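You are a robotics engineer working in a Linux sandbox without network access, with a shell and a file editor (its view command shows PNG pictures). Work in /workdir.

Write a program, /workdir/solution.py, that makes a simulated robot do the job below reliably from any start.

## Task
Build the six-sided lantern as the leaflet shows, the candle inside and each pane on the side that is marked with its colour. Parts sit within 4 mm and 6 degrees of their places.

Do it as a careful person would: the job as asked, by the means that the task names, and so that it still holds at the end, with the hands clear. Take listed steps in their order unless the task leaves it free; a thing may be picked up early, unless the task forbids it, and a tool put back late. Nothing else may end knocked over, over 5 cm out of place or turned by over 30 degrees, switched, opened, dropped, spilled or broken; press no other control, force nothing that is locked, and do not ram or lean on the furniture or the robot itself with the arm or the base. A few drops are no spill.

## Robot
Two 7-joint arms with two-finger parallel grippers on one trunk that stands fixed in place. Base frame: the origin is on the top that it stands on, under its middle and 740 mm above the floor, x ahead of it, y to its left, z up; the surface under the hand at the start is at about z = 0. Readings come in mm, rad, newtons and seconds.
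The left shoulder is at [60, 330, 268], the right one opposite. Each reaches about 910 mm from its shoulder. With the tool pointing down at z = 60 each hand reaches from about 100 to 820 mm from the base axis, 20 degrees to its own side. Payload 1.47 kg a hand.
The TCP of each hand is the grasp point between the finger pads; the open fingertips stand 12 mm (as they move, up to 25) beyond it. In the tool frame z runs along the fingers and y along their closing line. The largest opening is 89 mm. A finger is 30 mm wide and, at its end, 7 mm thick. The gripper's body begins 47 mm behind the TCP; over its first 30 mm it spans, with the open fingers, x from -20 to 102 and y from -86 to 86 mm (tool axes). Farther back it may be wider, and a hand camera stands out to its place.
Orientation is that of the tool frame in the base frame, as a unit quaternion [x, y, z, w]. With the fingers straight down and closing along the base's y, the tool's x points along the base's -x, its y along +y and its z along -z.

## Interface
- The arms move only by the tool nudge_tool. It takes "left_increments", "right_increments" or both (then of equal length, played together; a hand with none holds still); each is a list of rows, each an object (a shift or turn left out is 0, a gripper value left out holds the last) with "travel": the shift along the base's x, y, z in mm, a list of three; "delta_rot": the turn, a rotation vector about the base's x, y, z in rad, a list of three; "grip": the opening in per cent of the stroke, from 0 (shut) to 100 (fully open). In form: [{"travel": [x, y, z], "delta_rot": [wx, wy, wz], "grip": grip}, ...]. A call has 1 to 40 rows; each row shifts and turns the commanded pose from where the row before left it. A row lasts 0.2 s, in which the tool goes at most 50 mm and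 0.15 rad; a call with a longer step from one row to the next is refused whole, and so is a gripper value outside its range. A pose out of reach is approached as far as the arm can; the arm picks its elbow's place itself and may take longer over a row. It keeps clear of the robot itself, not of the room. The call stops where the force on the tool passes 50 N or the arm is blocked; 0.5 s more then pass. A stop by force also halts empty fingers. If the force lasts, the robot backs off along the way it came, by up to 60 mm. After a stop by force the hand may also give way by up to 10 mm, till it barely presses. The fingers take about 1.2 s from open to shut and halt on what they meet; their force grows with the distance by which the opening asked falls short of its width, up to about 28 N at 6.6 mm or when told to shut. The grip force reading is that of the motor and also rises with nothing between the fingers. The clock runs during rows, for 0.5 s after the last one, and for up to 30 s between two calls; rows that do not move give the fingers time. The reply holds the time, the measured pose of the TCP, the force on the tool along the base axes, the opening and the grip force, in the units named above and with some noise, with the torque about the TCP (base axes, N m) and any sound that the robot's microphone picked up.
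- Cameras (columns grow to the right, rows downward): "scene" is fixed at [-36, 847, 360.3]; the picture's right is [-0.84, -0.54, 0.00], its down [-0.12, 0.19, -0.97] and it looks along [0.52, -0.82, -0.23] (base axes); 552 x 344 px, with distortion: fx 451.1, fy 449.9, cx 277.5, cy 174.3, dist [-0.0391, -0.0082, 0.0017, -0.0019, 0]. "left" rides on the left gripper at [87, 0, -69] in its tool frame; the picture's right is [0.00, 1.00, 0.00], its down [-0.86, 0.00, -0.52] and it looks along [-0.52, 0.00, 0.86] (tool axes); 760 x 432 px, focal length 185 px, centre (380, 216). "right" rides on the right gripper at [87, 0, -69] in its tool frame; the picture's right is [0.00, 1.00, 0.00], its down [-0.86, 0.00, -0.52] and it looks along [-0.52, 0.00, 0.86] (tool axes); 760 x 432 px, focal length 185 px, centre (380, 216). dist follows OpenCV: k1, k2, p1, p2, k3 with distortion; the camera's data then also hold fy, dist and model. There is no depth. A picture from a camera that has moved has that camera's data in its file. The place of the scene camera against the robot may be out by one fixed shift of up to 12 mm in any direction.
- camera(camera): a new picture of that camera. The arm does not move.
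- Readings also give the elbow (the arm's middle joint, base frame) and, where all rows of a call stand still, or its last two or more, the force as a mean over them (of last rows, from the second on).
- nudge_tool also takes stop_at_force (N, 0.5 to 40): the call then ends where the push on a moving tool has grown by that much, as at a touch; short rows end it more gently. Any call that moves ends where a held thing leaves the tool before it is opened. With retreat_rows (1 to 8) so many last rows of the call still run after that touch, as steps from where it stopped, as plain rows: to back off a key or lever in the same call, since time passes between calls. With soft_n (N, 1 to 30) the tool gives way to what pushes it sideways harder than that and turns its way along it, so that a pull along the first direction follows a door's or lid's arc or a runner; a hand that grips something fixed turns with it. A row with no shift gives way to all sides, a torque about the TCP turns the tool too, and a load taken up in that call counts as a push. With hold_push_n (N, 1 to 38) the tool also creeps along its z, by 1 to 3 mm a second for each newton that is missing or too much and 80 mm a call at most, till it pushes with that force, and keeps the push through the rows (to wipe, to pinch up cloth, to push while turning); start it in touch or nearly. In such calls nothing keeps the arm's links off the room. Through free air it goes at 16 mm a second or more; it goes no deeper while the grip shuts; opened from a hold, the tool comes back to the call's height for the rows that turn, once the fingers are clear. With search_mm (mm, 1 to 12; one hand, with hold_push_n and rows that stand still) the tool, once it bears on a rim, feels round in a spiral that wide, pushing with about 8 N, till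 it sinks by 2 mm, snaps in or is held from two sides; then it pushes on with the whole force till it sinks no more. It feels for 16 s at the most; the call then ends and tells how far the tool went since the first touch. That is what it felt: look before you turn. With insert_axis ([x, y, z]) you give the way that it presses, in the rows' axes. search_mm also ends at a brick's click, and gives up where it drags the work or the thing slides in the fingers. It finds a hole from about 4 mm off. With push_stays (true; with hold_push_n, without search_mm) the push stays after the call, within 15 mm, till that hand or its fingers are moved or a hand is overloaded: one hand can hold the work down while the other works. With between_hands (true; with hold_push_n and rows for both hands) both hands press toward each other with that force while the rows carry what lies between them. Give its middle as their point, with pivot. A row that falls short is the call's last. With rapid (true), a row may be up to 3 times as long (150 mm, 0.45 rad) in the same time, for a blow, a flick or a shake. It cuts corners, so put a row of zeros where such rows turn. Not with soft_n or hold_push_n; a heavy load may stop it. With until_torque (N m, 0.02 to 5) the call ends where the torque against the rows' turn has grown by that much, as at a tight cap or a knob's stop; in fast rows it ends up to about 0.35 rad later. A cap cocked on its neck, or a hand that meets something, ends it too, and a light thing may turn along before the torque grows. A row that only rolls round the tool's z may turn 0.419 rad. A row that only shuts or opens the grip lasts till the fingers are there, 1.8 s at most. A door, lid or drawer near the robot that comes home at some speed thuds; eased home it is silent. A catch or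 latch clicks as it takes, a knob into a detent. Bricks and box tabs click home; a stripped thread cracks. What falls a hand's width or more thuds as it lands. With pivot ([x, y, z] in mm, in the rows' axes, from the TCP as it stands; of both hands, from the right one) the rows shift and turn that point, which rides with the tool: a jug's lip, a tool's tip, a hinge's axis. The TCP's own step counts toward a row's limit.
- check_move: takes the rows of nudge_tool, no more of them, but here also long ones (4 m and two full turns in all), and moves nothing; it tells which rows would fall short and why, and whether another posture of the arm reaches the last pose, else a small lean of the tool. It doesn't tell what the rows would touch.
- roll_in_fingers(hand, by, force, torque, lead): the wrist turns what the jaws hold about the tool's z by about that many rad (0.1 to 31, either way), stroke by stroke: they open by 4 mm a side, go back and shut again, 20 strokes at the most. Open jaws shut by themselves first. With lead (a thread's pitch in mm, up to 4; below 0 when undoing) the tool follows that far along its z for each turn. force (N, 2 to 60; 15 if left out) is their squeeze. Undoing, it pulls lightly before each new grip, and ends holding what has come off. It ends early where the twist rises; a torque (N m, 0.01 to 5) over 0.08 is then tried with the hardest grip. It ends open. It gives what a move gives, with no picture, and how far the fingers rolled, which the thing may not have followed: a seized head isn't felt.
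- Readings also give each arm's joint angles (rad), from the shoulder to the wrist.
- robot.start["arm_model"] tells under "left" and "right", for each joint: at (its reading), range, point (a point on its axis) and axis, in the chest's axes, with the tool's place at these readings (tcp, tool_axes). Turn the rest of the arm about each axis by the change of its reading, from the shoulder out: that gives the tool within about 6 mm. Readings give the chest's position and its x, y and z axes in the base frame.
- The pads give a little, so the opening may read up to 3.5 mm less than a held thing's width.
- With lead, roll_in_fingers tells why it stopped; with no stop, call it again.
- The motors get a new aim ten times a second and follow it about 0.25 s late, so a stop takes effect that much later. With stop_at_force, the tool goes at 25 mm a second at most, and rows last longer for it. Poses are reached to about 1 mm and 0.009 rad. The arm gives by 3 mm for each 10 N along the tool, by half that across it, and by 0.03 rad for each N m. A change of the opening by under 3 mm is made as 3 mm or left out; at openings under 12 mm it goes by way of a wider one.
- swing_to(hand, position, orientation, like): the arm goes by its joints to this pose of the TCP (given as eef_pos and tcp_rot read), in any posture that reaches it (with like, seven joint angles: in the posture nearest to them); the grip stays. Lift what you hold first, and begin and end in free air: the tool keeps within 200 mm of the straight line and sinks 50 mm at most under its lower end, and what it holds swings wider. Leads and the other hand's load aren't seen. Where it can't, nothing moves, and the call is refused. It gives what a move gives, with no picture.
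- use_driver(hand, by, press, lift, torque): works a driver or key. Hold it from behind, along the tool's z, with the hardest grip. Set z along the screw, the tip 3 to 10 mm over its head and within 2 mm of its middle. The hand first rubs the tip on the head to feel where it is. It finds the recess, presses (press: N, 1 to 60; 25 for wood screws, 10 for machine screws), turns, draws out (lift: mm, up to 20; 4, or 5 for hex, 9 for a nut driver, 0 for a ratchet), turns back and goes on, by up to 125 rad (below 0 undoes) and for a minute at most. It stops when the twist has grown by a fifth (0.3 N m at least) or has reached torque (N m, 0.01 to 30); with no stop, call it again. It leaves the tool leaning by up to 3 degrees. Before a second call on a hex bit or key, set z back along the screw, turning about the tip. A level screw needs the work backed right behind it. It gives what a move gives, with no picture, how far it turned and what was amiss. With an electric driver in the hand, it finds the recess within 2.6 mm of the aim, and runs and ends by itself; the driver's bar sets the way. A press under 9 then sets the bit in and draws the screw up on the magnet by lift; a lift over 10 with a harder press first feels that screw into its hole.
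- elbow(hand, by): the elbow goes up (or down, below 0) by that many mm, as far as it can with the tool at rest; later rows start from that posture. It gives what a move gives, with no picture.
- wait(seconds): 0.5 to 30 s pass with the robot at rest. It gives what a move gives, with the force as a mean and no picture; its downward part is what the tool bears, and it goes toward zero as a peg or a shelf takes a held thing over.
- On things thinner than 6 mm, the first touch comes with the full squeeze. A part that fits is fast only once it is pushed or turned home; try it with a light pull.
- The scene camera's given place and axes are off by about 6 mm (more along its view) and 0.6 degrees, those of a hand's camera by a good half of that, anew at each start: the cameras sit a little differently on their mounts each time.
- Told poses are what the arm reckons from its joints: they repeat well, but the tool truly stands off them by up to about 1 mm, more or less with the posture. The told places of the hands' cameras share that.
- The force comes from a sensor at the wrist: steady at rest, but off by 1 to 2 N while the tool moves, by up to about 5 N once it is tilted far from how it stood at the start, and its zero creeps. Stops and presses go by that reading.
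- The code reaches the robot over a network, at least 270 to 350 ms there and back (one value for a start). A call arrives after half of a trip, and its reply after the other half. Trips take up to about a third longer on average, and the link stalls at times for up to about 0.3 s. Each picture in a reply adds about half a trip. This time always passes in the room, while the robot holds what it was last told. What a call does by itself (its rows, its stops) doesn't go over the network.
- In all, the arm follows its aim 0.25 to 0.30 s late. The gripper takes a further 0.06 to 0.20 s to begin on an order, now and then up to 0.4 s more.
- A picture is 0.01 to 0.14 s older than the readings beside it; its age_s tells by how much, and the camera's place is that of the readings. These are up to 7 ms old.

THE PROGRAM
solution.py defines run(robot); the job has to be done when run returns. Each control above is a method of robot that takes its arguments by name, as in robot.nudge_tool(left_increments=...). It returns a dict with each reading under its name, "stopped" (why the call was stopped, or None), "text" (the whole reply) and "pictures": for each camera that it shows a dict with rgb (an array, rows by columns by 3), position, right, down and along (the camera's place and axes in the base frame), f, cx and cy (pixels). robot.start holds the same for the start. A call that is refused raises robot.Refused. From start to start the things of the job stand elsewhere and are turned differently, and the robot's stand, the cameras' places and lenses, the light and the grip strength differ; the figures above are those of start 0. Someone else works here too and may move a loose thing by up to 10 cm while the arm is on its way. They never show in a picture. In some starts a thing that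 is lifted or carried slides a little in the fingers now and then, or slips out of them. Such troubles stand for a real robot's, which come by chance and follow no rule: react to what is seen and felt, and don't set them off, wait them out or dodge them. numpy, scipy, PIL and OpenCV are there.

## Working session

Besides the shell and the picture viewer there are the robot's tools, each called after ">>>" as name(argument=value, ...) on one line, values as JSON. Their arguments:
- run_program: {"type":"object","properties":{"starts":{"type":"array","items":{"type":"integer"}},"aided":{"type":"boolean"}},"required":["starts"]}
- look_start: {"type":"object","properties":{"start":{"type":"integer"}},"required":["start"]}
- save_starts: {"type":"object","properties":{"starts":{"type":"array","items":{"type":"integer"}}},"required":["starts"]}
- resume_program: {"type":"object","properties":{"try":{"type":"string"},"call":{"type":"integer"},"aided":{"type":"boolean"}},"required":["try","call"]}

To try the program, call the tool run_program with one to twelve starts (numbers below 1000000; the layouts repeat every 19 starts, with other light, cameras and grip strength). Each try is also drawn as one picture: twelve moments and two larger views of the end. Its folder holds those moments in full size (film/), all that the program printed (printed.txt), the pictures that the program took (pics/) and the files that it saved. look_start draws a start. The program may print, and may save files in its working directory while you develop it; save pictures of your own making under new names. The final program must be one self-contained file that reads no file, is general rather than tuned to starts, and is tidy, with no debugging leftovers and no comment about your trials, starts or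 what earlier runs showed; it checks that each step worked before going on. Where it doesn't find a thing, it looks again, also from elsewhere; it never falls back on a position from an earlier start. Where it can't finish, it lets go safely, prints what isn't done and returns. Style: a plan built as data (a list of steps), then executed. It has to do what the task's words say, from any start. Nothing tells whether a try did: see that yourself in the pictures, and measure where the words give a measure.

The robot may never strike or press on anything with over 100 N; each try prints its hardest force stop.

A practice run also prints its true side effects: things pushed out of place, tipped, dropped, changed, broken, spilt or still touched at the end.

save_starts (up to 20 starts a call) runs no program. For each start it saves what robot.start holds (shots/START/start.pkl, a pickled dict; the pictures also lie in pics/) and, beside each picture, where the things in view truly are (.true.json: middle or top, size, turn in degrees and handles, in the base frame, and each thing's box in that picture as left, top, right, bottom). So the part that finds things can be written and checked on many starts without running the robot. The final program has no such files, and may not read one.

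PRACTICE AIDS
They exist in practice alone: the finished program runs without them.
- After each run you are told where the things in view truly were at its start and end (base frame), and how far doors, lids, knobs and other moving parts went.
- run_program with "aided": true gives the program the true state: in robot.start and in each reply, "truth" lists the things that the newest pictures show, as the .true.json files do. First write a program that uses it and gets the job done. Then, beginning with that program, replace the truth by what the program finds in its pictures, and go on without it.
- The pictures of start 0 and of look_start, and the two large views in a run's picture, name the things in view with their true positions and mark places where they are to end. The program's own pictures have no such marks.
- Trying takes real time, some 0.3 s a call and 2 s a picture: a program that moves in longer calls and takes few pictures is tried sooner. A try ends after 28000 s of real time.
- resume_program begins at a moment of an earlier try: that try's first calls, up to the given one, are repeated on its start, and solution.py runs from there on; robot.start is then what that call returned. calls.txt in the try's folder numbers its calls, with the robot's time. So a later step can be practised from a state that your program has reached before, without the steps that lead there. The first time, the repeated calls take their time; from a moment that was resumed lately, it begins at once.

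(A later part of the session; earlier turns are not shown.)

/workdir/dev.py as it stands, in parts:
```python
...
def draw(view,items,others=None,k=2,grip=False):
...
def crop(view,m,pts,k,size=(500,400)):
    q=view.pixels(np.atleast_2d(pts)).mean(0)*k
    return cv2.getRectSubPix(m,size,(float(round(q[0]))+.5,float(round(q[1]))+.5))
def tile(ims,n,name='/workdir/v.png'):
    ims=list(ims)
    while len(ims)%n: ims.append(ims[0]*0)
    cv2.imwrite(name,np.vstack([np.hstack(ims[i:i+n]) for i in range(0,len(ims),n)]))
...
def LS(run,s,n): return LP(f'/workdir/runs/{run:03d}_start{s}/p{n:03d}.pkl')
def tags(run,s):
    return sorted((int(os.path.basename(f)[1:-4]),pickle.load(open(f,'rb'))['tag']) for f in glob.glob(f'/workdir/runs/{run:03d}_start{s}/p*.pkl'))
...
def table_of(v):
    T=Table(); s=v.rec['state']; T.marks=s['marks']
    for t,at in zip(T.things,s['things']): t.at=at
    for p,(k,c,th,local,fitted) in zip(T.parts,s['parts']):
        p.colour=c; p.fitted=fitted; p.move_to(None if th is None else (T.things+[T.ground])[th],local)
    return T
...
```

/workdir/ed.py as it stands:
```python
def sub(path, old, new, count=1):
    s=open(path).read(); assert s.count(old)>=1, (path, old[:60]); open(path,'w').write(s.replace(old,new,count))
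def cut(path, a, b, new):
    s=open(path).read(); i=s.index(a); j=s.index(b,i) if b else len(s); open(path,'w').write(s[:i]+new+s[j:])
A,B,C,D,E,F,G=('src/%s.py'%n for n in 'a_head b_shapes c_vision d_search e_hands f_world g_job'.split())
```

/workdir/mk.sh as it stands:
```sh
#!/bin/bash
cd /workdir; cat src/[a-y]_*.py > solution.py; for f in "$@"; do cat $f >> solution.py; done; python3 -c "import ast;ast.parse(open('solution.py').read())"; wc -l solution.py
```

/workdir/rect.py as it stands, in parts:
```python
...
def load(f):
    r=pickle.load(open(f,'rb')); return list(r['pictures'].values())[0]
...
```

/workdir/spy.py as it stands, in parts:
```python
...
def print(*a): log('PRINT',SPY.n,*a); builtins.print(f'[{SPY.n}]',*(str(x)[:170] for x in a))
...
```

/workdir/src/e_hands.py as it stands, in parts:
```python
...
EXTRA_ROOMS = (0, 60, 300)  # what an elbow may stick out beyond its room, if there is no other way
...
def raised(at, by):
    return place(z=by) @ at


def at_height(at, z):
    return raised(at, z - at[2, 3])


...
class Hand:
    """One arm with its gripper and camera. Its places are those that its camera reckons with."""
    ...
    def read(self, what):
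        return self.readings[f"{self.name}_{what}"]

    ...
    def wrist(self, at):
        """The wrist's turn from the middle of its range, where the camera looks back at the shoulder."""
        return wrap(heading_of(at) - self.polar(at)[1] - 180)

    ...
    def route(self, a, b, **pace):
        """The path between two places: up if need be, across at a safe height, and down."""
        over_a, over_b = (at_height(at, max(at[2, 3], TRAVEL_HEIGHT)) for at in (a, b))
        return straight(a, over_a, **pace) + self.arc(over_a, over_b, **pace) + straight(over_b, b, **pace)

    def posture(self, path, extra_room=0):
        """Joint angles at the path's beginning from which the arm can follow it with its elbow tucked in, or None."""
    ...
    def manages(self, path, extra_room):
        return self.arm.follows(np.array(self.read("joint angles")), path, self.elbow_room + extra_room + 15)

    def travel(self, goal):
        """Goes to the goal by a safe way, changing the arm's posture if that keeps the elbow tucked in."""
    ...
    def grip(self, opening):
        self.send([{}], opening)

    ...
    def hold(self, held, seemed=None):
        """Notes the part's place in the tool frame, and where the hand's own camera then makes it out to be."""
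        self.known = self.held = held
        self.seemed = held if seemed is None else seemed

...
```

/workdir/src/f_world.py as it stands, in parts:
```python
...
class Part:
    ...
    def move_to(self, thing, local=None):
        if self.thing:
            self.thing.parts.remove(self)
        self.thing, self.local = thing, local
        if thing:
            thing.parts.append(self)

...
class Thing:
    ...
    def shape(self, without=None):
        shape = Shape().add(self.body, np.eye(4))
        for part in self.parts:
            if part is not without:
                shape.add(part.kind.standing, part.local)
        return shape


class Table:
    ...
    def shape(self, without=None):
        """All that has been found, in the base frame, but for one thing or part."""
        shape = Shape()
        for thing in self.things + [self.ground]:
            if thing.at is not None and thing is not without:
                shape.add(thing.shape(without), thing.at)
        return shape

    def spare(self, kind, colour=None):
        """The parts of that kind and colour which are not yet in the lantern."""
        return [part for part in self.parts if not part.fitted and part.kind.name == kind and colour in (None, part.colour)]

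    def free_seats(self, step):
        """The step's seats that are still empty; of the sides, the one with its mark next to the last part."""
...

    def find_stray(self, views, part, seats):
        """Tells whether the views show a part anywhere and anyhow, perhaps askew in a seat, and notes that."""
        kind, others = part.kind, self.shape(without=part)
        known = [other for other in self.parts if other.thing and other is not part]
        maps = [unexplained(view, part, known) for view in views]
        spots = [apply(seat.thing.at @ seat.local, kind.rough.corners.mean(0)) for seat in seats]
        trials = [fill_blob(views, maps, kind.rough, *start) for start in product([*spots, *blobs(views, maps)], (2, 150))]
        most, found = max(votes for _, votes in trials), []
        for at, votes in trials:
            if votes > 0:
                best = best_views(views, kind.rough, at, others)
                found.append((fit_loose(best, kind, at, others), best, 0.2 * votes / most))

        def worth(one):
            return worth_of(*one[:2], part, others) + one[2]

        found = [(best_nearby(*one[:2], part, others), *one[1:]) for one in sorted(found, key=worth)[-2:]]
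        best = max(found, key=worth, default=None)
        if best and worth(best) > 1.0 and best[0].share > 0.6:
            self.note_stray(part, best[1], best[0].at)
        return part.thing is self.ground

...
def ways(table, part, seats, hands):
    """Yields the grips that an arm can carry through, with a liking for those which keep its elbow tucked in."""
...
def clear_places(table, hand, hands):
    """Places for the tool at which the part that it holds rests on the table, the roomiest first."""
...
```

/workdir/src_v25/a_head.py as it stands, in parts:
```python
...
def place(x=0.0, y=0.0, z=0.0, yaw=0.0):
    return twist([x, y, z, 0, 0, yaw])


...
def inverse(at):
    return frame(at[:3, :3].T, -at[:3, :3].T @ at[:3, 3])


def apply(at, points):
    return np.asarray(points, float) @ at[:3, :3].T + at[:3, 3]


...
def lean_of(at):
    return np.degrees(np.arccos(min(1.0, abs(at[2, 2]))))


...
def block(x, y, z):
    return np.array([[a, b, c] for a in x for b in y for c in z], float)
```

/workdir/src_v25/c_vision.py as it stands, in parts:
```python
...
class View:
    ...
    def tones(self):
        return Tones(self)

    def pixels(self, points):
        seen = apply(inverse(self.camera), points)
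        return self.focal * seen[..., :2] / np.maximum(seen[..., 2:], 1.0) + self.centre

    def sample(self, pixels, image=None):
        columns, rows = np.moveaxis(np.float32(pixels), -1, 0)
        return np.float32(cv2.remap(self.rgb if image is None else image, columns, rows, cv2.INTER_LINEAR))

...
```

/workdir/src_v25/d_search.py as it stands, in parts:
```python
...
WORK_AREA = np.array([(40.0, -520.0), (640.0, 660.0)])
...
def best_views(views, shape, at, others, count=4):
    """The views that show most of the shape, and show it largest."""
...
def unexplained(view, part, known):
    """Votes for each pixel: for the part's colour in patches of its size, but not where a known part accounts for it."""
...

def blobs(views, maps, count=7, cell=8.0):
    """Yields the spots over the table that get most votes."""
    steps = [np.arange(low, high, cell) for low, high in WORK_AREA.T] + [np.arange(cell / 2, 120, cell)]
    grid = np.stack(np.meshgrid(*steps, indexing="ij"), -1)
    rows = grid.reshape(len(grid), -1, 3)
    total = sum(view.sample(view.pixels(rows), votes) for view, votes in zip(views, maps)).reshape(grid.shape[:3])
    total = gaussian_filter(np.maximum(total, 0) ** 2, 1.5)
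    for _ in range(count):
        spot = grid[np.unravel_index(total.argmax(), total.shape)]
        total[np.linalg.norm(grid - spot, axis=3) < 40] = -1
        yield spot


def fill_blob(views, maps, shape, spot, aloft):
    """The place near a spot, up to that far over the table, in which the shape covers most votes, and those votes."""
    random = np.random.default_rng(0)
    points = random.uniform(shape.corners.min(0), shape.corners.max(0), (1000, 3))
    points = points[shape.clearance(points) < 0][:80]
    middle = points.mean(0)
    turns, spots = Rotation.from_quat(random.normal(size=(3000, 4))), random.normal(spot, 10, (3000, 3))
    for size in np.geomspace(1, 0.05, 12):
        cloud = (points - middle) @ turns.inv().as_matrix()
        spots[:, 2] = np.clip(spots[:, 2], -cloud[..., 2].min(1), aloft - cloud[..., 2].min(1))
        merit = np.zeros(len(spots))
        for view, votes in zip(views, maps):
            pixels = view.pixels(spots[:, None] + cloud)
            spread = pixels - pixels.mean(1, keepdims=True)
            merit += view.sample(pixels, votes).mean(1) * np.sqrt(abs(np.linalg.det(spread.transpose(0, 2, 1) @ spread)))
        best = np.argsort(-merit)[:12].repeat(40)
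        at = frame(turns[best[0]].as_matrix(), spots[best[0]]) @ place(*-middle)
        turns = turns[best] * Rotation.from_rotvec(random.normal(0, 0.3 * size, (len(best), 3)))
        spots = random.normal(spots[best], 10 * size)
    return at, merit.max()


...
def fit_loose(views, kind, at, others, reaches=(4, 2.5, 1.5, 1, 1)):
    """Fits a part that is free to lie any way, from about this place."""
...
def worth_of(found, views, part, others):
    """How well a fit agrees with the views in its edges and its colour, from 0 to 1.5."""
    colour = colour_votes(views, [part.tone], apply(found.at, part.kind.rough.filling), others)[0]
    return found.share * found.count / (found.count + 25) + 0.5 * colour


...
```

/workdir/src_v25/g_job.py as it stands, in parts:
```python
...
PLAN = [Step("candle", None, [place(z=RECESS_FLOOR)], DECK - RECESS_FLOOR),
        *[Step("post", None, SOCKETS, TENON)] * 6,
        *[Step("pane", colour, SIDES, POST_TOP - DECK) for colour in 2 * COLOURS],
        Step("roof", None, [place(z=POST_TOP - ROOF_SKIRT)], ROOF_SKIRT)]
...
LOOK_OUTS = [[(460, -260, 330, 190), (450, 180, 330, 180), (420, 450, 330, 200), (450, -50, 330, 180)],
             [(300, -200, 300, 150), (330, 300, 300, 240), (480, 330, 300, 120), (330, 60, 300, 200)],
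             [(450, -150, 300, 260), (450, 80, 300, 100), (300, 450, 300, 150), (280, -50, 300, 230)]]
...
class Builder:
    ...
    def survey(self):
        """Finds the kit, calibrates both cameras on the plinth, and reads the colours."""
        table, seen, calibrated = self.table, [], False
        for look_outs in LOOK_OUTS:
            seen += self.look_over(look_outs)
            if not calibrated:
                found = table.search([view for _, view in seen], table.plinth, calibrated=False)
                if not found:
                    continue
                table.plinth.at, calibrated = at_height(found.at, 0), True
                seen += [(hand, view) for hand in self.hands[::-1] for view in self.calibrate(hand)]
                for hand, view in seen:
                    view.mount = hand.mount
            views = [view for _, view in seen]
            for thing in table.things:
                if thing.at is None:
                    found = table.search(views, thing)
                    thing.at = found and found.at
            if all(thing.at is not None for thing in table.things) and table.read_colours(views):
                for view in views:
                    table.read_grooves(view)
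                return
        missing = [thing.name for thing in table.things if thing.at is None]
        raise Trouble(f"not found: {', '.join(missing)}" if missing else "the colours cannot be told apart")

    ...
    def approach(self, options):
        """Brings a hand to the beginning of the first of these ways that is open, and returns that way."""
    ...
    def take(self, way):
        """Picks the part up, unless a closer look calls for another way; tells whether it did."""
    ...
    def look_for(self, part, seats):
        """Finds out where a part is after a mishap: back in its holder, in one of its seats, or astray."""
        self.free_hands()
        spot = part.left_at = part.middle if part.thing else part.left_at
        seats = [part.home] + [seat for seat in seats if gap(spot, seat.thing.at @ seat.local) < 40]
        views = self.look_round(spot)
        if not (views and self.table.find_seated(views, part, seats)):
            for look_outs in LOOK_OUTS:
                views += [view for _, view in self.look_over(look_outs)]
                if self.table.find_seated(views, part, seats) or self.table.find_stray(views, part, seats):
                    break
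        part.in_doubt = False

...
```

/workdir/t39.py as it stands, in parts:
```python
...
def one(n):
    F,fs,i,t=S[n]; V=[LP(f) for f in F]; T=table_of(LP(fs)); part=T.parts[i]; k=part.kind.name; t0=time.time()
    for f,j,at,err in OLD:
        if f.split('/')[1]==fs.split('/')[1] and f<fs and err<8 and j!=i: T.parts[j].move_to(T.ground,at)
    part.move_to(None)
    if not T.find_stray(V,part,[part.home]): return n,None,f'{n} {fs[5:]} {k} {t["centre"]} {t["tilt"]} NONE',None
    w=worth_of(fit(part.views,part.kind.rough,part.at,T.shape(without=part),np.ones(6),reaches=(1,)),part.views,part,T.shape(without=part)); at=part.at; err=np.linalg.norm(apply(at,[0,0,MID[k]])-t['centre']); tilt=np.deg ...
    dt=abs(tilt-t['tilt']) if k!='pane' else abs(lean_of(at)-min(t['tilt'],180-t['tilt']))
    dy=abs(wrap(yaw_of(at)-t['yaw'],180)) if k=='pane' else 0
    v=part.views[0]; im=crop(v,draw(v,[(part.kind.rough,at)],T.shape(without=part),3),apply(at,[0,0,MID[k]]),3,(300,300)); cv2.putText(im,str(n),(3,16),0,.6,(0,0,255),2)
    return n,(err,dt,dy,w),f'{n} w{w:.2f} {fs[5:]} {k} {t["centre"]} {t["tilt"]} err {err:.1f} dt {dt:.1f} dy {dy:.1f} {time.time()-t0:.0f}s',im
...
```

```bash
cd /workdir && cat > e11.py <<'E'

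def run(robot):
    B=Builder(robot); B.survey(); T=B.table
    part=T.spare('post')[0]
    way=B.approach(ways(T,part,T.free_seats(PLAN[1]),B.hands))
    try:
        B.take(way); h=way.hand
        h.travel(at_height(place(60,0)@h.at,280)); h.grip(40)
        robot.wait(seconds=2); print('let go')
    except Trouble as t: print(t)
E
./mk.sh e11.py
```

```text
1891 solution.py
```

>>> run_program(starts=[1,8,10,20], aided=true)

```text
start 1: the program ran to its end; ended at 89 s after 45 calls; force stops 0; side effects: none; picture: runs/033_start1/film.png
truly, at the start (base frame, mm): lantern plinth middle [226.0, 97.0, 11.0], turned 67.0 degrees; lantern post middle [212.0, 414.0, 70.0], turned -92.0 degrees; lantern post middle [210.0, 359.0, 70.0], turned -92.0 degrees; lantern post middle [208.0, 304.0, 70.0], turned -92.0 degrees; lantern post middle [272.0, 411.0, 70.0], turned -92.0 degrees; lantern post middle [270.0, 356.0, 70.0], turned -92.0 degrees; lantern post middle [268.0, 301.0, 70.0], turned -92.0 degrees; orange pane middle [314.0, -153.0, 62.0], turned -62.0 degrees; green pane middle [363.0, -127.0, 62.0], turned -62.0 degrees; blue pane middle [353.0, -227.0, 62.0], turned -62.0 degrees; orange pane middle [450.0, -176.0, 62.0], turned -62.0 degrees; green pane middle [408.0, -103.0, 62.0], turned -62.0 degrees; blue pane middle [402.0, -202.0, 62.0], turned -62.0 degrees; flameless votive middle [359.0, 79.0, 34.0], turned -90.0 degrees; lantern roof middle [427.0, 453.0, 51.0], turned 74.0 degrees; pane holder middle [381.0, -165.0, 12.0], turned -62.0 degrees
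truly, at the end (base frame, mm): lantern plinth middle [226.0, 97.0, 11.0], turned 67.0 degrees; lantern post middle [199.0, 224.0, 9.0], turned -43.0 degrees; lantern post middle [210.0, 359.0, 70.0], turned -92.0 degrees; lantern post middle [207.0, 304.0, 70.0], turned -93.0 degrees; lantern post middle [272.0, 411.0, 70.0], turned -92.0 degrees; lantern post middle [270.0, 356.0, 70.0], turned -92.0 degrees; lantern post middle [268.0, 301.0, 70.0], turned -92.0 degrees; orange pane middle [314.0, -153.0, 62.0], turned -62.0 degrees; green pane middle [363.0, -127.0, 62.0], turned -62.0 degrees; blue pane middle [353.0, -227.0, 62.0], turned -62.0 degrees; orange pane middle [450.0, -176.0, 62.0], turned -62.0 degrees; green pane middle [408.0, -103.0, 62.0], turned -62.0 degrees; blue pane middle [402.0, -202.0, 62.0], turned -62.0 degrees; flameless votive middle [359.0, 79.0, 34.0], turned -90.0 degrees; lantern roof middle [427.0, 453.0, 51.0], turned 74.0 degrees; post holder middle [240.0, 358.0, 11.0], turned -92.0 degrees
let go

start 8: the program ran to its end; ended at 95 s after 44 calls; force stops 0; side effects: none; picture: runs/033_start8/film.png
truly, at the start (base frame, mm): lantern plinth middle [350.0, 128.0, 11.0], turned 157.0 degrees; lantern post middle [218.0, 467.0, 70.0], turned -105.0 degrees; lantern post middle [204.0, 414.0, 70.0], turned -105.0 degrees; lantern post middle [190.0, 361.0, 70.0], turned -105.0 degrees; lantern post middle [276.0, 452.0, 70.0], turned -105.0 degrees; lantern post middle [262.0, 399.0, 70.0], turned -105.0 degrees; lantern post middle [248.0, 345.0, 70.0], turned -105.0 degrees; orange pane middle [255.0, -46.0, 62.0], turned -92.0 degrees; green pane middle [310.0, -48.0, 62.0], turned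 -92.0 degrees; blue pane middle [252.0, -130.0, 62.0], turned -92.0 degrees; orange pane middle [362.0, -134.0, 62.0], turned -92.0 degrees; green pane middle [361.0, -49.0, 62.0], turned -92.0 degrees; blue pane middle [307.0, -132.0, 62.0], turned -92.0 degrees; flameless votive middle [178.0, 163.0, 34.0], turned -93.0 degrees; lantern roof middle [428.0, 441.0, 51.0], turned -54.0 degrees; leaflet middle [579.0, 100.0, 133.0], turned -90.0 degrees
truly, at the end (base frame, mm): lantern plinth middle [350.0, 128.0, 11.0], turned 157.0 degrees; lantern post middle [231.0, 449.0, 31.0], turned -62.0 degrees; lantern post middle [204.0, 414.0, 70.0], turned -105.0 degrees; lantern post middle [190.0, 361.0, 70.0], turned -105.0 degrees; lantern post middle [276.0, 451.0, 70.0], turned -105.0 degrees; lantern post middle [262.0, 399.0, 70.0], turned -105.0 degrees; lantern post middle [248.0, 345.0, 70.0], turned -105.0 degrees; orange pane middle [255.0, -46.0, 62.0], turned -92.0 degrees; green pane middle [310.0, -48.0, 62.0], turned -92.0 degrees; blue pane middle [252.0, -130.0, 62.0], turned -92.0 degrees; orange pane middle [362.0, -134.0, 62.0], turned -92.0 degrees; green pane middle [361.0, -49.0, 62.0], turned -92.0 degrees; blue pane middle [307.0, -132.0, 62.0], turned -92.0 degrees; flameless votive middle [178.0, 163.0, 34.0], turned -93.0 degrees; lantern roof middle [428.0, 441.0, 51.0], turned -54.0 degrees; post holder middle [233.0, 406.0, 11.0], turned -105.0 degrees
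let go

start 10: the program ran to its end; ended at 98 s after 49 calls; force stops 0; side effects: none; picture: runs/033_start10/film.png
truly, at the start (base frame, mm): lantern plinth middle [368.0, 31.0, 11.0], turned -42.0 degrees; lantern post middle [194.0, 331.0, 70.0], turned -104.0 degrees; lantern post middle [180.0, 277.0, 70.0], turned -104.0 degrees; lantern post middle [167.0, 224.0, 70.0], turned -104.0 degrees; lantern post middle [252.0, 316.0, 70.0], turned -104.0 degrees; lantern post middle [238.0, 263.0, 70.0], turned -104.0 degrees; lantern post middle [225.0, 209.0, 70.0], turned -104.0 degrees; orange pane middle [242.0, -158.0, 62.0], turned -84.0 degrees; green pane middle [297.0, -153.0, 62.0], turned -84.0 degrees; blue pane middle [250.0, -242.0, 62.0], turned -84.0 degrees; orange pane middle [360.0, -231.0, 62.0], turned -84.0 degrees; green pane middle [348.0, -148.0, 62.0], turned -84.0 degrees; blue pane middle [305.0, -236.0, 62.0], turned -84.0 degrees; flameless votive middle [214.0, -41.0, 34.0], turned 155.0 degrees; lantern roof middle [415.0, 375.0, 51.0], turned -116.0 degrees; leaflet middle [625.0, -124.0, 133.0], turned -90.0 degrees
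truly, at the end (base frame, mm): lantern plinth middle [368.0, 31.0, 11.0], turned -42.0 degrees; lantern post middle [301.0, 286.0, 21.0], turned -172.0 degrees; lantern post middle [180.0, 277.0, 70.0], turned -104.0 degrees; lantern post middle [167.0, 224.0, 70.0], turned -104.0 degrees; lantern post middle [252.0, 315.0, 70.0], turned -104.0 degrees; lantern post middle [238.0, 263.0, 70.0], turned -104.0 degrees; lantern post middle [225.0, 209.0, 70.0], turned -104.0 degrees; orange pane middle [242.0, -158.0, 62.0], turned -84.0 degrees; green pane middle [297.0, -153.0, 62.0], turned -84.0 degrees; blue pane middle [250.0, -242.0, 62.0], turned -84.0 degrees; orange pane middle [360.0, -231.0, 62.0], turned -84.0 degrees; green pane middle [348.0, -148.0, 62.0], turned -84.0 degrees; blue pane middle [305.0, -236.0, 62.0], turned -84.0 degrees; flameless votive middle [214.0, -41.0, 34.0], turned 155.0 degrees; lantern roof middle [415.0, 375.0, 51.0], turned -116.0 degrees; post holder middle [209.0, 270.0, 11.0], turned -104.0 degrees
let go

start 20: the program ran to its end; ended at 97 s after 46 calls; force stops 0; side effects: none; picture: runs/033_start20/film.png
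truly, at the start (base frame, mm): lantern plinth middle [226.0, 97.0, 11.0], turned 67.0 degrees; lantern post middle [212.0, 414.0, 70.0], turned -92.0 degrees; lantern post middle [210.0, 359.0, 70.0], turned -92.0 degrees; lantern post middle [208.0, 304.0, 70.0], turned -92.0 degrees; lantern post middle [272.0, 411.0, 70.0], turned -92.0 degrees; lantern post middle [270.0, 356.0, 70.0], turned -92.0 degrees; lantern post middle [268.0, 301.0, 70.0], turned -92.0 degrees; orange pane middle [314.0, -153.0, 62.0], turned -62.0 degrees; green pane middle [363.0, -127.0, 62.0], turned -62.0 degrees; blue pane middle [353.0, -227.0, 62.0], turned -62.0 degrees; orange pane middle [450.0, -176.0, 62.0], turned -62.0 degrees; green pane middle [408.0, -103.0, 62.0], turned -62.0 degrees; blue pane middle [402.0, -202.0, 62.0], turned -62.0 degrees; flameless votive middle [359.0, 79.0, 34.0], turned -90.0 degrees; lantern roof middle [427.0, 453.0, 51.0], turned 74.0 degrees; leaflet middle [597.0, -19.0, 133.0], turned -90.0 degrees
truly, at the end (base frame, mm): lantern plinth middle [226.0, 97.0, 11.0], turned 67.0 degrees; lantern post middle [342.0, 387.0, 9.0], turned 42.0 degrees; lantern post middle [210.0, 359.0, 70.0], turned -92.0 degrees; lantern post middle [208.0, 304.0, 70.0], turned -92.0 degrees; lantern post middle [272.0, 411.0, 70.0], turned -92.0 degrees; lantern post middle [270.0, 356.0, 70.0], turned -92.0 degrees; lantern post middle [268.0, 301.0, 70.0], turned -92.0 degrees; orange pane middle [314.0, -153.0, 62.0], turned -62.0 degrees; green pane middle [363.0, -127.0, 62.0], turned -62.0 degrees; blue pane middle [353.0, -227.0, 62.0], turned -62.0 degrees; orange pane middle [450.0, -176.0, 62.0], turned -62.0 degrees; green pane middle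 [408.0, -103.0, 62.0], turned -62.0 degrees; blue pane middle [402.0, -202.0, 62.0], turned -62.0 degrees; flameless votive middle [359.0, 79.0, 34.0], turned -90.0 degrees; lantern roof middle [427.0, 453.0, 51.0], turned 74.0 degrees; post holder middle [240.0, 358.0, 11.0], turned -92.0 degrees
let go
```

```bash
cd /workdir && python3 -c "
exec(open('dev.py').read())
ims=[]
for n,t in tags(28,1):
    if 398<n<432:
        v=LS(28,1,n); ims.append(crop(v,draw(v,[],None,2),[181,196,9],2,(300,300)))
tile(ims,5)
"
```

```text
(no output)
```

View /workdir/v.png

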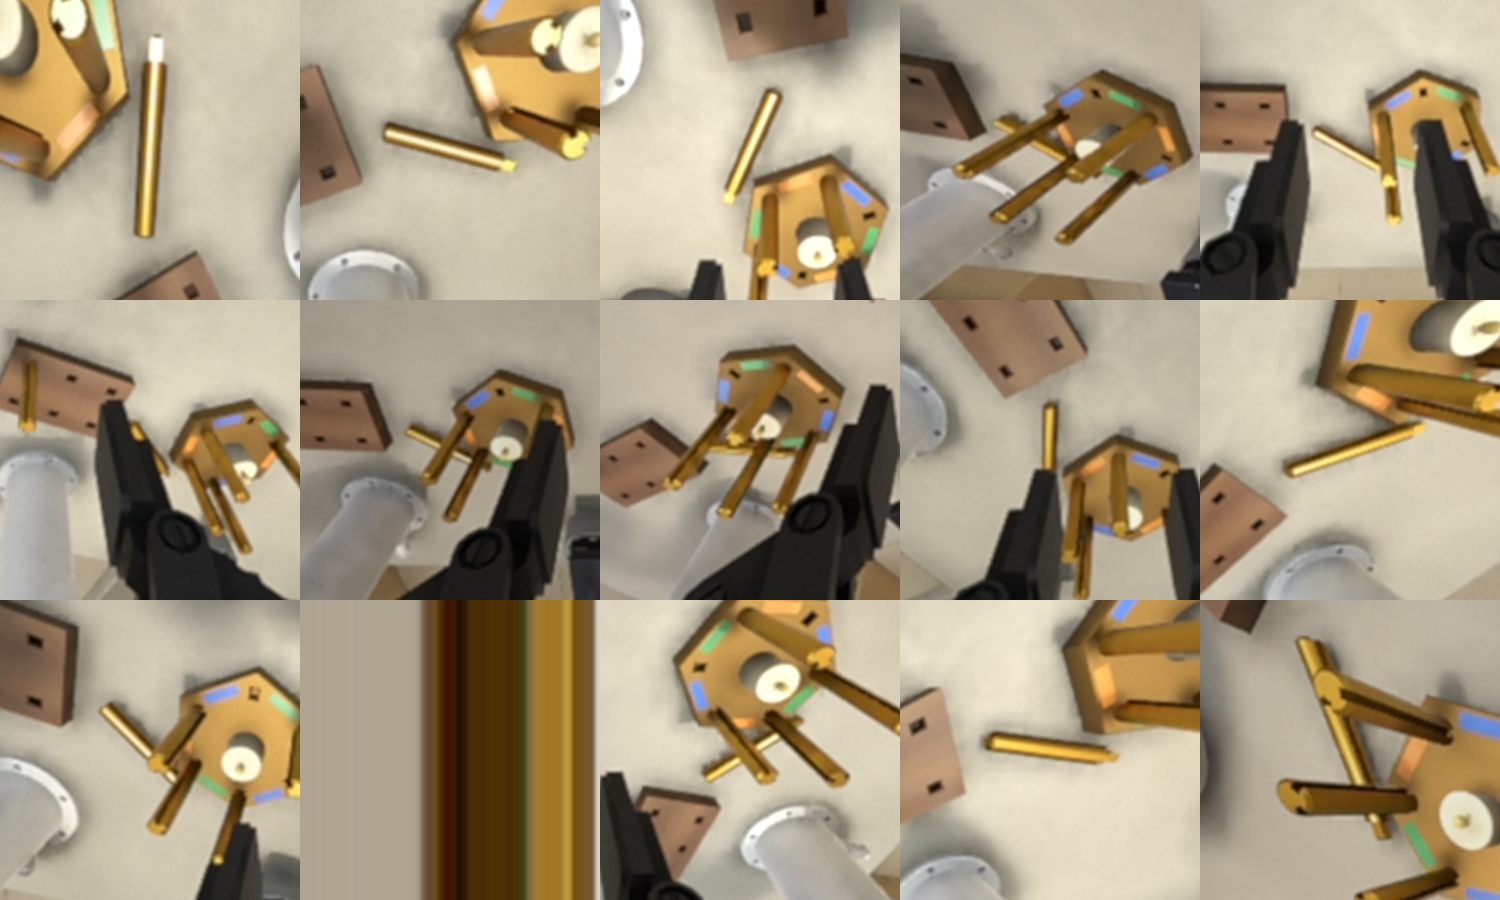

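```bash
cd /workdir && cat > t44.py <<'E'
exec(open('dev.py').read())
run,s,a,b=map(int,sys.argv[1:5])
V=[LS(run,s,n) for n,t in tags(run,s) if a<=n<=b]; T=table_of(V[-1]); part=[p for p in T.parts if p.thing is None][0]
known=[o for o in T.parts if o.thing]; maps=[unexplained(v,part,known) for v in V]; kind=part.kind; others=T.shape(without=part)
for spot in blobs(V,maps):
    for aloft in (2,150):
        at,votes=fill_blob(V,maps,kind.rough,spot,aloft); best=best_views(V,kind.rough,at,others); f=fit_loose(best,kind,at,others)
        print(spot,aloft,apply(at,[0,0,62]).round(),'lean %.0f'%lean_of(at),round(votes),'->',apply(f.at,[0,0,62]).round(),'%.2f %.2f'%(f.share,worth_of(f,best,part,others)))
c=[float(x) for x in sys.argv[5:8]]
tile([crop(v,cv2.resize(np.uint8(np.dstack([(m*100+128).clip(0,255)]*3)),None,fx=2,fy=2),c,2,(300,300)) for v,m in zip(V,maps)],4)
E
python3 t44.py 28 1 399 413 181 196 9
```

```text
[ 536. -176.   60.] 2 [ 536. -176.   56.] lean 26 11534 -> [ 535. -182.   55.] 0.34 0.75
[ 536. -176.   60.] 150 [ 536. -177.   58.] lean 27 11626 -> [ 535. -180.   57.] 0.33 0.74
[544. -72.  76.] 2 [546. -59.  59.] lean 1 9524 -> [546. -61.  54.] 0.38 0.62
[544. -72.  76.] 150 [ 539. -106.   84.] lean 78 19615 -> [542. -91.  81.] 0.34 0.59
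[536.  32.  68.] 2 [545.  -3.  39.] lean 54 4111 -> [543.  10.  51.] 0.31 0.46
[536.  32.  68.] 150 [543. -18.  77.] lean 79 11370 -> [542.  -7.  73.] 0.31 0.49
[ 536. -144.   84.] 2 [ 535. -175.   56.] lean 26 11298 -> [ 534. -181.   55.] 0.34 0.75
[ 536. -144.   84.] 150 [539. -95.  82.] lean 77 15873 -> [538. -93.  86.] 0.32 0.57
[ 528. -200.   28.] 2 [ 536. -176.   56.] lean 26 11530 -> [ 535. -181.   55.] 0.33 0.74
[ 528. -200.   28.] 150 [ 535. -172.   63.] lean 30 10693 -> [ 534. -173.   70.] 0.39 0.76
[ 312. -152.   44.] 2 [ 314. -157.   60.] lean 7 4689 -> [ 318. -155.   56.] 0.44 0.51
[ 312. -152.   44.] 150 [ 318. -153.   65.] lean 8 4819 -> [ 320. -150.   61.] 0.48 0.54
[ 320. -152.   84.] 2 [ 314. -157.   61.] lean 6 4698 -> [ 319. -154.   62.] 0.42 0.49
[ 320. -152.   84.] 150 [ 318. -153.   65.] lean 8 4829 -> [ 320. -150.   62.] 0.48 0.54
```

View /workdir/v.png

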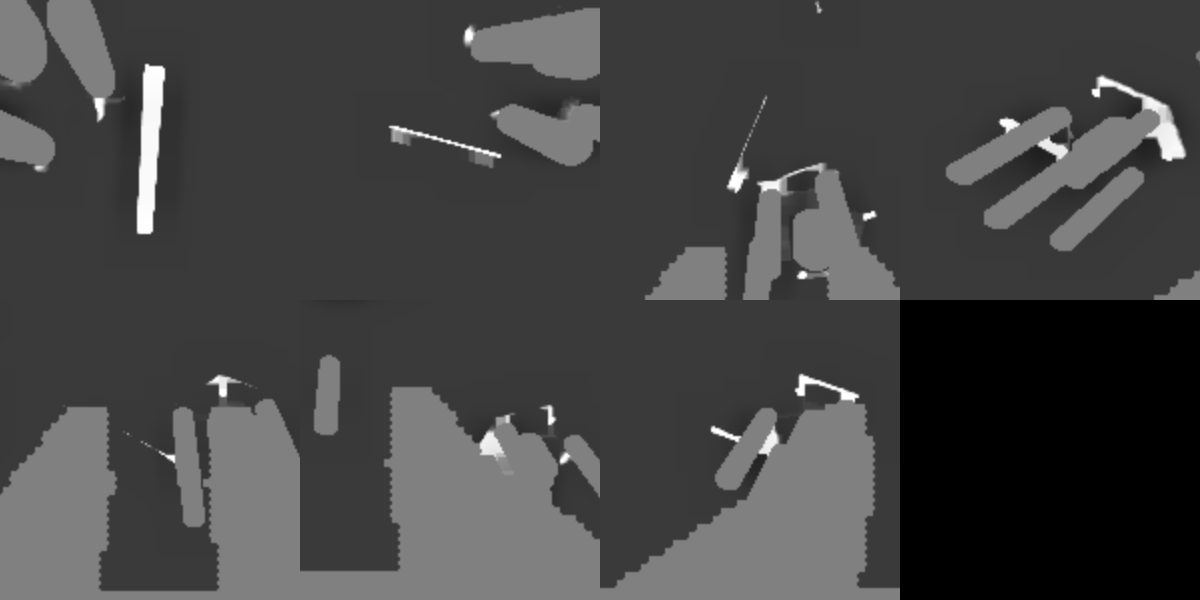

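```bash
cd /workdir && python3 - <<'E'
exec(open('ed.py').read())
cut(D,"def blobs(views, maps, count=7, cell=8.0):","def fill_blob",'''def blobs(views, maps, near, cell=8.0):
    """Yields the spots over the table that get most votes, by turns near a place and anywhere; more with more views."""
    steps = [np.arange(low, high, cell) for low, high in WORK_AREA.T] + [np.arange(cell / 2, 120, cell)]
    grid = np.stack(np.meshgrid(*steps, indexing="ij"), -1)
    rows = grid.reshape(len(grid), -1, 3)
    total = sum(view.sample(view.pixels(rows), votes) for view, votes in zip(views, maps)).reshape(grid.shape[:3])
    total = gaussian_filter(np.maximum(total, 0) ** 2, 1.5)
    close_by = np.linalg.norm(grid[..., :2] - near[:2, 3], axis=3) < 170
    for k in range(len(views) + 3):
        spot = grid[np.unravel_index((total * (close_by | k % 2)).argmax(), total.shape)]
        total[np.linalg.norm((grid - spot) * [1, 1, 0.7], axis=3) < 40] = -1
        yield spot


''')
sub(F,"*blobs(views, maps)]","*blobs(views, maps, part.left_at)]")
sub('t44.py',"blobs(V,maps)","blobs(V,maps,V[0].tool)")
sub('t39.py',"    part.move_to(None)\n","    part.move_to(None); part.left_at=V[0].tool\n")
E
python3 t44.py 28 1 399 413 181 196 9; python3 - <<'E'
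exec(open('/workdir/dev.py').read())
for n in (401,403,405):
    v=LS(28,1,n); at=place(181,196,9,-37+90)
    for a in (-37,53):
      pts=apply(place(181,196,9,a),block([0],np.arange(-12,12.1,2),[0]))
      r=v.sample(v.pixels(pts)[None],np.float32(v.tones.ratios))[0]
      if a==53: print(n); print(r.T[:3])
E
```

```text
[160. 168.   4.] 2 [189. 206.   8.] lean 89 4285 -> [180. 195.   6.] 0.88 0.90
[160. 168.   4.] 150 [178. 191.   8.] lean 90 4728 -> [180. 195.   6.] 0.88 0.91
[ 536. -176.   60.] 2 [ 536. -176.   56.] lean 26 11534 -> [ 535. -182.   55.] 0.34 0.75
[ 536. -176.   60.] 150 [ 536. -177.   58.] lean 27 11626 -> [ 535. -180.   57.] 0.33 0.74
[200. 160.  28.] 2 [189. 147.  62.] lean 8 966 -> [189. 147.  61.] 0.44 0.54
[200. 160.  28.] 150 [190. 146.  69.] lean 11 1472 -> [190. 145.  64.] 0.30 0.43
[544. -72.  76.] 2 [546. -59.  59.] lean 1 9524 -> [546. -61.  54.] 0.38 0.62
[544. -72.  76.] 150 [ 539. -106.   84.] lean 78 19615 -> [542. -91.  81.] 0.34 0.59
[208. 232.   4.] 2 [183. 199.  38.] lean 56 2585 -> [172. 185.  15.] 0.54 0.58
[208. 232.   4.] 150 [181. 196.  43.] lean 51 2559 -> [171. 184.  18.] 0.49 0.54
[536.  32.  68.] 2 [545.  -3.  39.] lean 54 4111 -> [543.  10.  51.] 0.31 0.46
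[536.  32.  68.] 150 [543. -18.  77.] lean 79 11370 -> [542.  -7.  73.] 0.31 0.49
[272. 120.  20.] 2 [226.  90.  55.] lean 32 260 -> [231.  89.  60.] 0.46 0.46
[272. 120.  20.] 150 [226.  90.  55.] lean 33 262 -> [231.  86.  56.] 0.42 0.43
[ 536. -136.   76.] 2 [ 534. -169.   61.] lean 21 10832 -> [ 531. -167.   63.] 0.34 0.72
[ 536. -136.   76.] 150 [ 539. -106.   75.] lean 76 15853 -> [542. -89.  76.] 0.36 0.62
[184. 200.   4.] 2 [180. 192.   8.] lean 88 5245 -> [180. 195.   6.] 0.88 0.91
[184. 200.   4.] 150 [178. 191.   8.] lean 89 4739 -> [180. 195.   6.] 0.88 0.92
[ 312. -152.   44.] 2 [ 314. -157.   60.] lean 7 4689 -> [ 318. -155.   56.] 0.44 0.51
[ 312. -152.   44.] 150 [ 318. -153.   65.] lean 8 4819 -> [ 320. -150.   61.] 0.48 0.54
401
[[ 0.    0.04  0.14  0.23  0.15  0.05  0.01  0.08  0.18  0.22  0.11  0.03  0.01]
 [-0.01  0.03  0.26  0.7   0.61  0.29  0.17  0.26  0.56  0.62  0.2   0.02 -0.01]
 [-0.13 -0.26 -0.61 -0.75 -0.39  0.07  0.26  0.1  -0.31 -0.62 -0.48 -0.13 -0.03]]
403
[[-0.01  0.03  0.13  0.22  0.15  0.05  0.01  0.05  0.13  0.16  0.08  0.01 -0.01]
 [ 0.    0.05  0.31  0.67  0.44  0.19  0.11  0.19  0.38  0.4   0.15  0.02 -0.01]
 [-0.18 -0.36 -0.75 -0.84 -0.41  0.04  0.24  0.12 -0.23 -0.47 -0.31 -0.08 -0.  ]]
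405
[[ 0.01  0.04  0.1   0.17  0.14  0.04 -0.02  0.03  0.12  0.18  0.12  0.04  0.01]
 [ 0.    0.03  0.16  0.36  0.35  0.2   0.18  0.26  0.44  0.54  0.29  0.08  0.01]
 [-0.1  -0.18 -0.42 -0.61 -0.36  0.05  0.2   0.12 -0.16 -0.49 -0.46 -0.21 -0.06]]
```

```bash
cd /workdir && python3 - <<'E'
exec(open('ed.py').read())
sub(F,"    def find_stray(self, views, part, seats):","    def find_stray(self, views, part, seats, least_worth):")
sub(F,"worth(best) > 1.0 and","worth(best) > least_worth and")
sub(G,"            for look_outs in LOOK_OUTS:\n                views +=","            for look_outs, least_worth in zip(LOOK_OUTS, (1.0, 0.9, 0.8)):\n                views +=")
sub(G,"self.table.find_stray(views, part, seats)","self.table.find_stray(views, part, seats, least_worth)")
sub('t39.py',"T.find_stray(V,part,[part.home])","T.find_stray(V,part,[part.home],1.0)")
E
sed -n 610,640p runs/028_start2/calls.txt | tr '\n' ';'; python3 - <<'E'
exec(open('/workdir/dev.py').read())
for n,t in tags(28,2):
    if 612<n<645:
        r=LS(28,2,n).rec; print(n,t,r['hand'],r['read']['right_joint angles'],r['read']['right_eef_pos'],r['read']['right_elbow'])
E
sed -n '/^\[616 /,/^PRINT 626/p' runs/028_start2/log.txt | cut -c1-200; ls runs/028_start2/film
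```

```text
610 1272.9 s nudge_tool;611 1276.0 s swing_to;612 1276.3 s check_move;613 1279.0 s nudge_tool;614 1279.3 s camera;615 1281.1 s nudge_tool;616 1281.4 s camera;617 1283.2 s nudge_tool;618 1287.8 s nudge_tool;619 1289.2 s nudge_tool;620 1291.3 s nudge_tool;621 1293.2 s nudge_tool;622 1297.2 s nudge_tool;623 1302.8 s nudge_tool;624 1306.7 s nudge_tool;625 1308.3 s nudge_tool;626 1310.2 s nudge_tool;627 1314.0 s nudge_tool;628 1316.0 s nudge_tool;629 1318.3 s nudge_tool;630 1320.4 s nudge_tool;631 1322.6 s nudge_tool;632 1324.7 s nudge_tool;633 1326.9 s nudge_tool;634 1329.3 s nudge_tool;635 1331.0 s nudge_tool;636 1335.6 s swing_to;637 1335.9 s camera;638 1339.2 s swing_to;639 1339.5 s camera;640 1342.6 s swing_to;614 take<fetch right [0.201, -0.641, 0.784, 2.871, 1.044, 0.684, -1.243] [251.9, -60.7, 124.0] [-90.0, -323.0, 525.0]
616 take<fetch right [0.18, -0.531, 0.853, 2.878, 1.121, 0.569, -1.311] [252.1, -60.4, 99.2] [-63.9, -312.0, 538.2]
637 look_round<look_for right [-0.119, -0.592, 0.017, 2.424, 0.009, 1.311, -1.847] [365.2, -360.1, 280.0] [-58.9, -314.9, 540.1]
639 look_round<look_for right [0.002, -0.733, 0.0, 2.51, -0.002, 1.365, 0.007] [330.1, -330.2, 279.9] [-97.1, -330.0, 521.0]
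641 look_round<look_for right [-0.297, -0.625, 0.307, 2.417, 0.183, 1.332, 1.656] [365.8, -300.4, 280.4] [-60.0, -277.0, 534.9]
643 look_over<look_for right [0.113, -0.248, 0.052, 2.007, 0.014, 1.382, -0.017] [459.9, -260.1, 330.0] [38.8, -329.8, 565.1]
[616 1281s]   stray True s1.00 n50 [259. -22.  25.] err [-1.2  0.6 -1. ] lean 90.0/90 yaw -11/-11
[620 1291s]   close True opening 50.9 miss [ 1.2 -0.1 -1.5 -0.2 -0.   0. ] force [-1.2, -0.1, -0.2]
PRINT 626 REACH follow<glide<rise<free_hands<look_for arm can: row 2 (row 2: joint 5, 7 at its end (1 is at the shoulder); short by 13.0 mm and 0.0 rad)
00_0s.png
01_51s.png
02_104s.png
03_186s.png
04_291s.png
05_449s.png
06_688s.png
07_864s.png
08_1086s.png
09_1347s.png
10_1660s.png
11_1973s.png
```

```bash
cd /workdir && sed -n 700,726p runs/028_start9/calls.txt | tr '\n' ';'; sed -n '/^PRINT 700/,/^PRINT 738/p' runs/028_start9/log.txt | cut -c1-200; python3 - <<'E'
exec(open('/workdir/dev.py').read())
class R: start=pickle.load(open('shots/9/start.pkl','rb'))
rd=dict(R.start); H=Hand(R,'left',rd),Hand(R,'right',rd)
v=LS(28,9,704); T=table_of(v); rd.update(v.rec['read']); part=T.ground.parts[0]; seats=T.free_seats(PLAN[1])
print(v.rec['read']['left_joint angles'])
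w=next(ways(T,part,seats,H)); print(w.grip.cost,w.grip.purpose,w.joints,w.hand.wrist(part.at@w.grip.tool))
h=w.hand; h.part=part; h.grasp=w.grip; h.hold(inverse(w.grip.tool)); tool=at_height(part.at@w.grip.tool,280); part.move_to(None)
rd['left_eef_pos']=tool[:3,3]; rd['left_tcp_rot']=Rotation.from_matrix(tool[:3,:3]).as_quat(); rd['left_joint angles']=w.joints
for g in clear_places(T,h,H)[:100:10]:
    print(g[:3,3],h.wrist(g).round(),lean_of(g).round(),[h.manages(h.route(h.at,raised(g,50)),e) for e in EXTRA_ROOMS],h.posture([at_height(g,330),raised(g,50)],300))
E
```

```text
700 1590.8 s check_move;701 1594.1 s nudge_tool;702 1594.4 s camera;703 1596.2 s nudge_tool;704 1596.6 s camera;705 1598.4 s nudge_tool;706 1602.7 s nudge_tool;707 1603.8 s nudge_tool;708 1605.5 s nudge_tool;709 1607.4 s nudge_tool;710 1611.8 s nudge_tool;711 1614.0 s nudge_tool;712 1615.9 s nudge_tool;713 1617.7 s nudge_tool;714 1619.5 s nudge_tool;715 1621.3 s nudge_tool;716 1623.1 s nudge_tool;717 1624.9 s nudge_tool;718 1626.7 s nudge_tool;719 1628.5 s nudge_tool;720 1630.4 s nudge_tool;721 1639.6 s nudge_tool;722 1648.2 s nudge_tool;723 1649.9 s nudge_tool;724 1654.5 s nudge_tool;725 1660.2 s swing_to;726 1660.5 s camera;PRINT 700 WAY move left cost 724 lean 40
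[700 1590s] POST left turn 107 lean 50 r 298 wrist 42 42 cost 724
[702 1594s]   stray True s0.95 n63 [409. 363.   9.] err [ 0.4 -1.3 -0.2] lean 90.0/90 yaw 129/-50
[704 1596s]   stray True s0.90 n63 [409. 363.   9.] err [ 0.2 -1.3 -0.2] lean 90.0/90 yaw 129/-50
[708 1606s]   close True opening 17.6 miss [-0.2 -0.3  0.8 -0.1  0.2 -0. ] force [0.5, 1.1, -0.4]
[730 1668s] search post holder {'near': True} 228.5 235.5 0.0 y92.4 l0.0 0.82
[730 1668s]   locate post [ 0.8  0.4 -2.   0.9  0.2  0.5] s0.15 n433 sd [0.7 0.7 3.  0.9 1.  1.7]
[730 1668s] NOT SITTING
[738 1680s] search post holder {'near': True} 228.5 235.5 0.0 y92.4 l0.0 0.82
[738 1680s]   locate post [ 0.4  0.3 -9.4 -0.6 -0.4  0.1] s0.15 n537 sd [0.7 0.7 1.5 0.6 0.5 1.7]
[738 1680s] NOT SITTING
PRINT 738 FOUND ('table', '[409. 363.   9.] err [ 0.3 -0.2 -0.3] lean 90.0/90 yaw 130/-50') 
[2.578, 1.443, -1.33, 3.014, 1.55, 0.744, 0.367]
724 move [ 2.57  1.44 -2.34  2.84  0.54  1.    0.4 ] 41.43065630447467
[350.12 465.34  29.66] 0.0 40.0 [False, False, False] [ 0.23 -1.29 -0.44  2.79 -0.81  1.01  0.62]
[338.61 525.12  29.66] 0.0 40.0 [False, False, False] [ 0.06 -1.2  -0.48  2.75 -0.84  0.95  0.63]
[305.85 502.17  29.66] 30.0 40.0 [False, False, False] [-0.01 -1.11 -0.15  2.73 -0.78  1.21  1.21]
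[289.91 522.94  29.66] 30.0 40.0 [False, False, False] [-0.1  -1.11 -0.15  2.73 -0.78  1.21  1.21]
[387.76 559.53  29.66] 30.0 40.0 [False, False, False] [-0.66 -0.69  0.19  2.58 -0.44  0.71  0.91]
[404.14 571.    29.66] 30.0 40.0 [False, False, False] [-0.67 -0.61  0.18  2.53 -0.47  0.69  0.93]
[305.85 502.17  29.66] -90.0 40.0 [False, False, False] [-0.74 -0.49 -0.29  2.3   0.51  1.6  -2.  ]
[259.27 497.22  29.66] 90.0 40.0 [False, False, False] [-0.56 -0.63  0.32  2.38 -0.46  1.63  1.98]
[412.48 625.78  29.66] 30.0 40.0 [False, False, False] [-0.77 -0.46  0.18  2.42 -0.53  0.65  0.98]
[335.88 561.5   29.66] -90.0 40.0 [False, False, False] [-0.83 -0.29 -0.25  2.14  0.57  1.56 -2.02]
```

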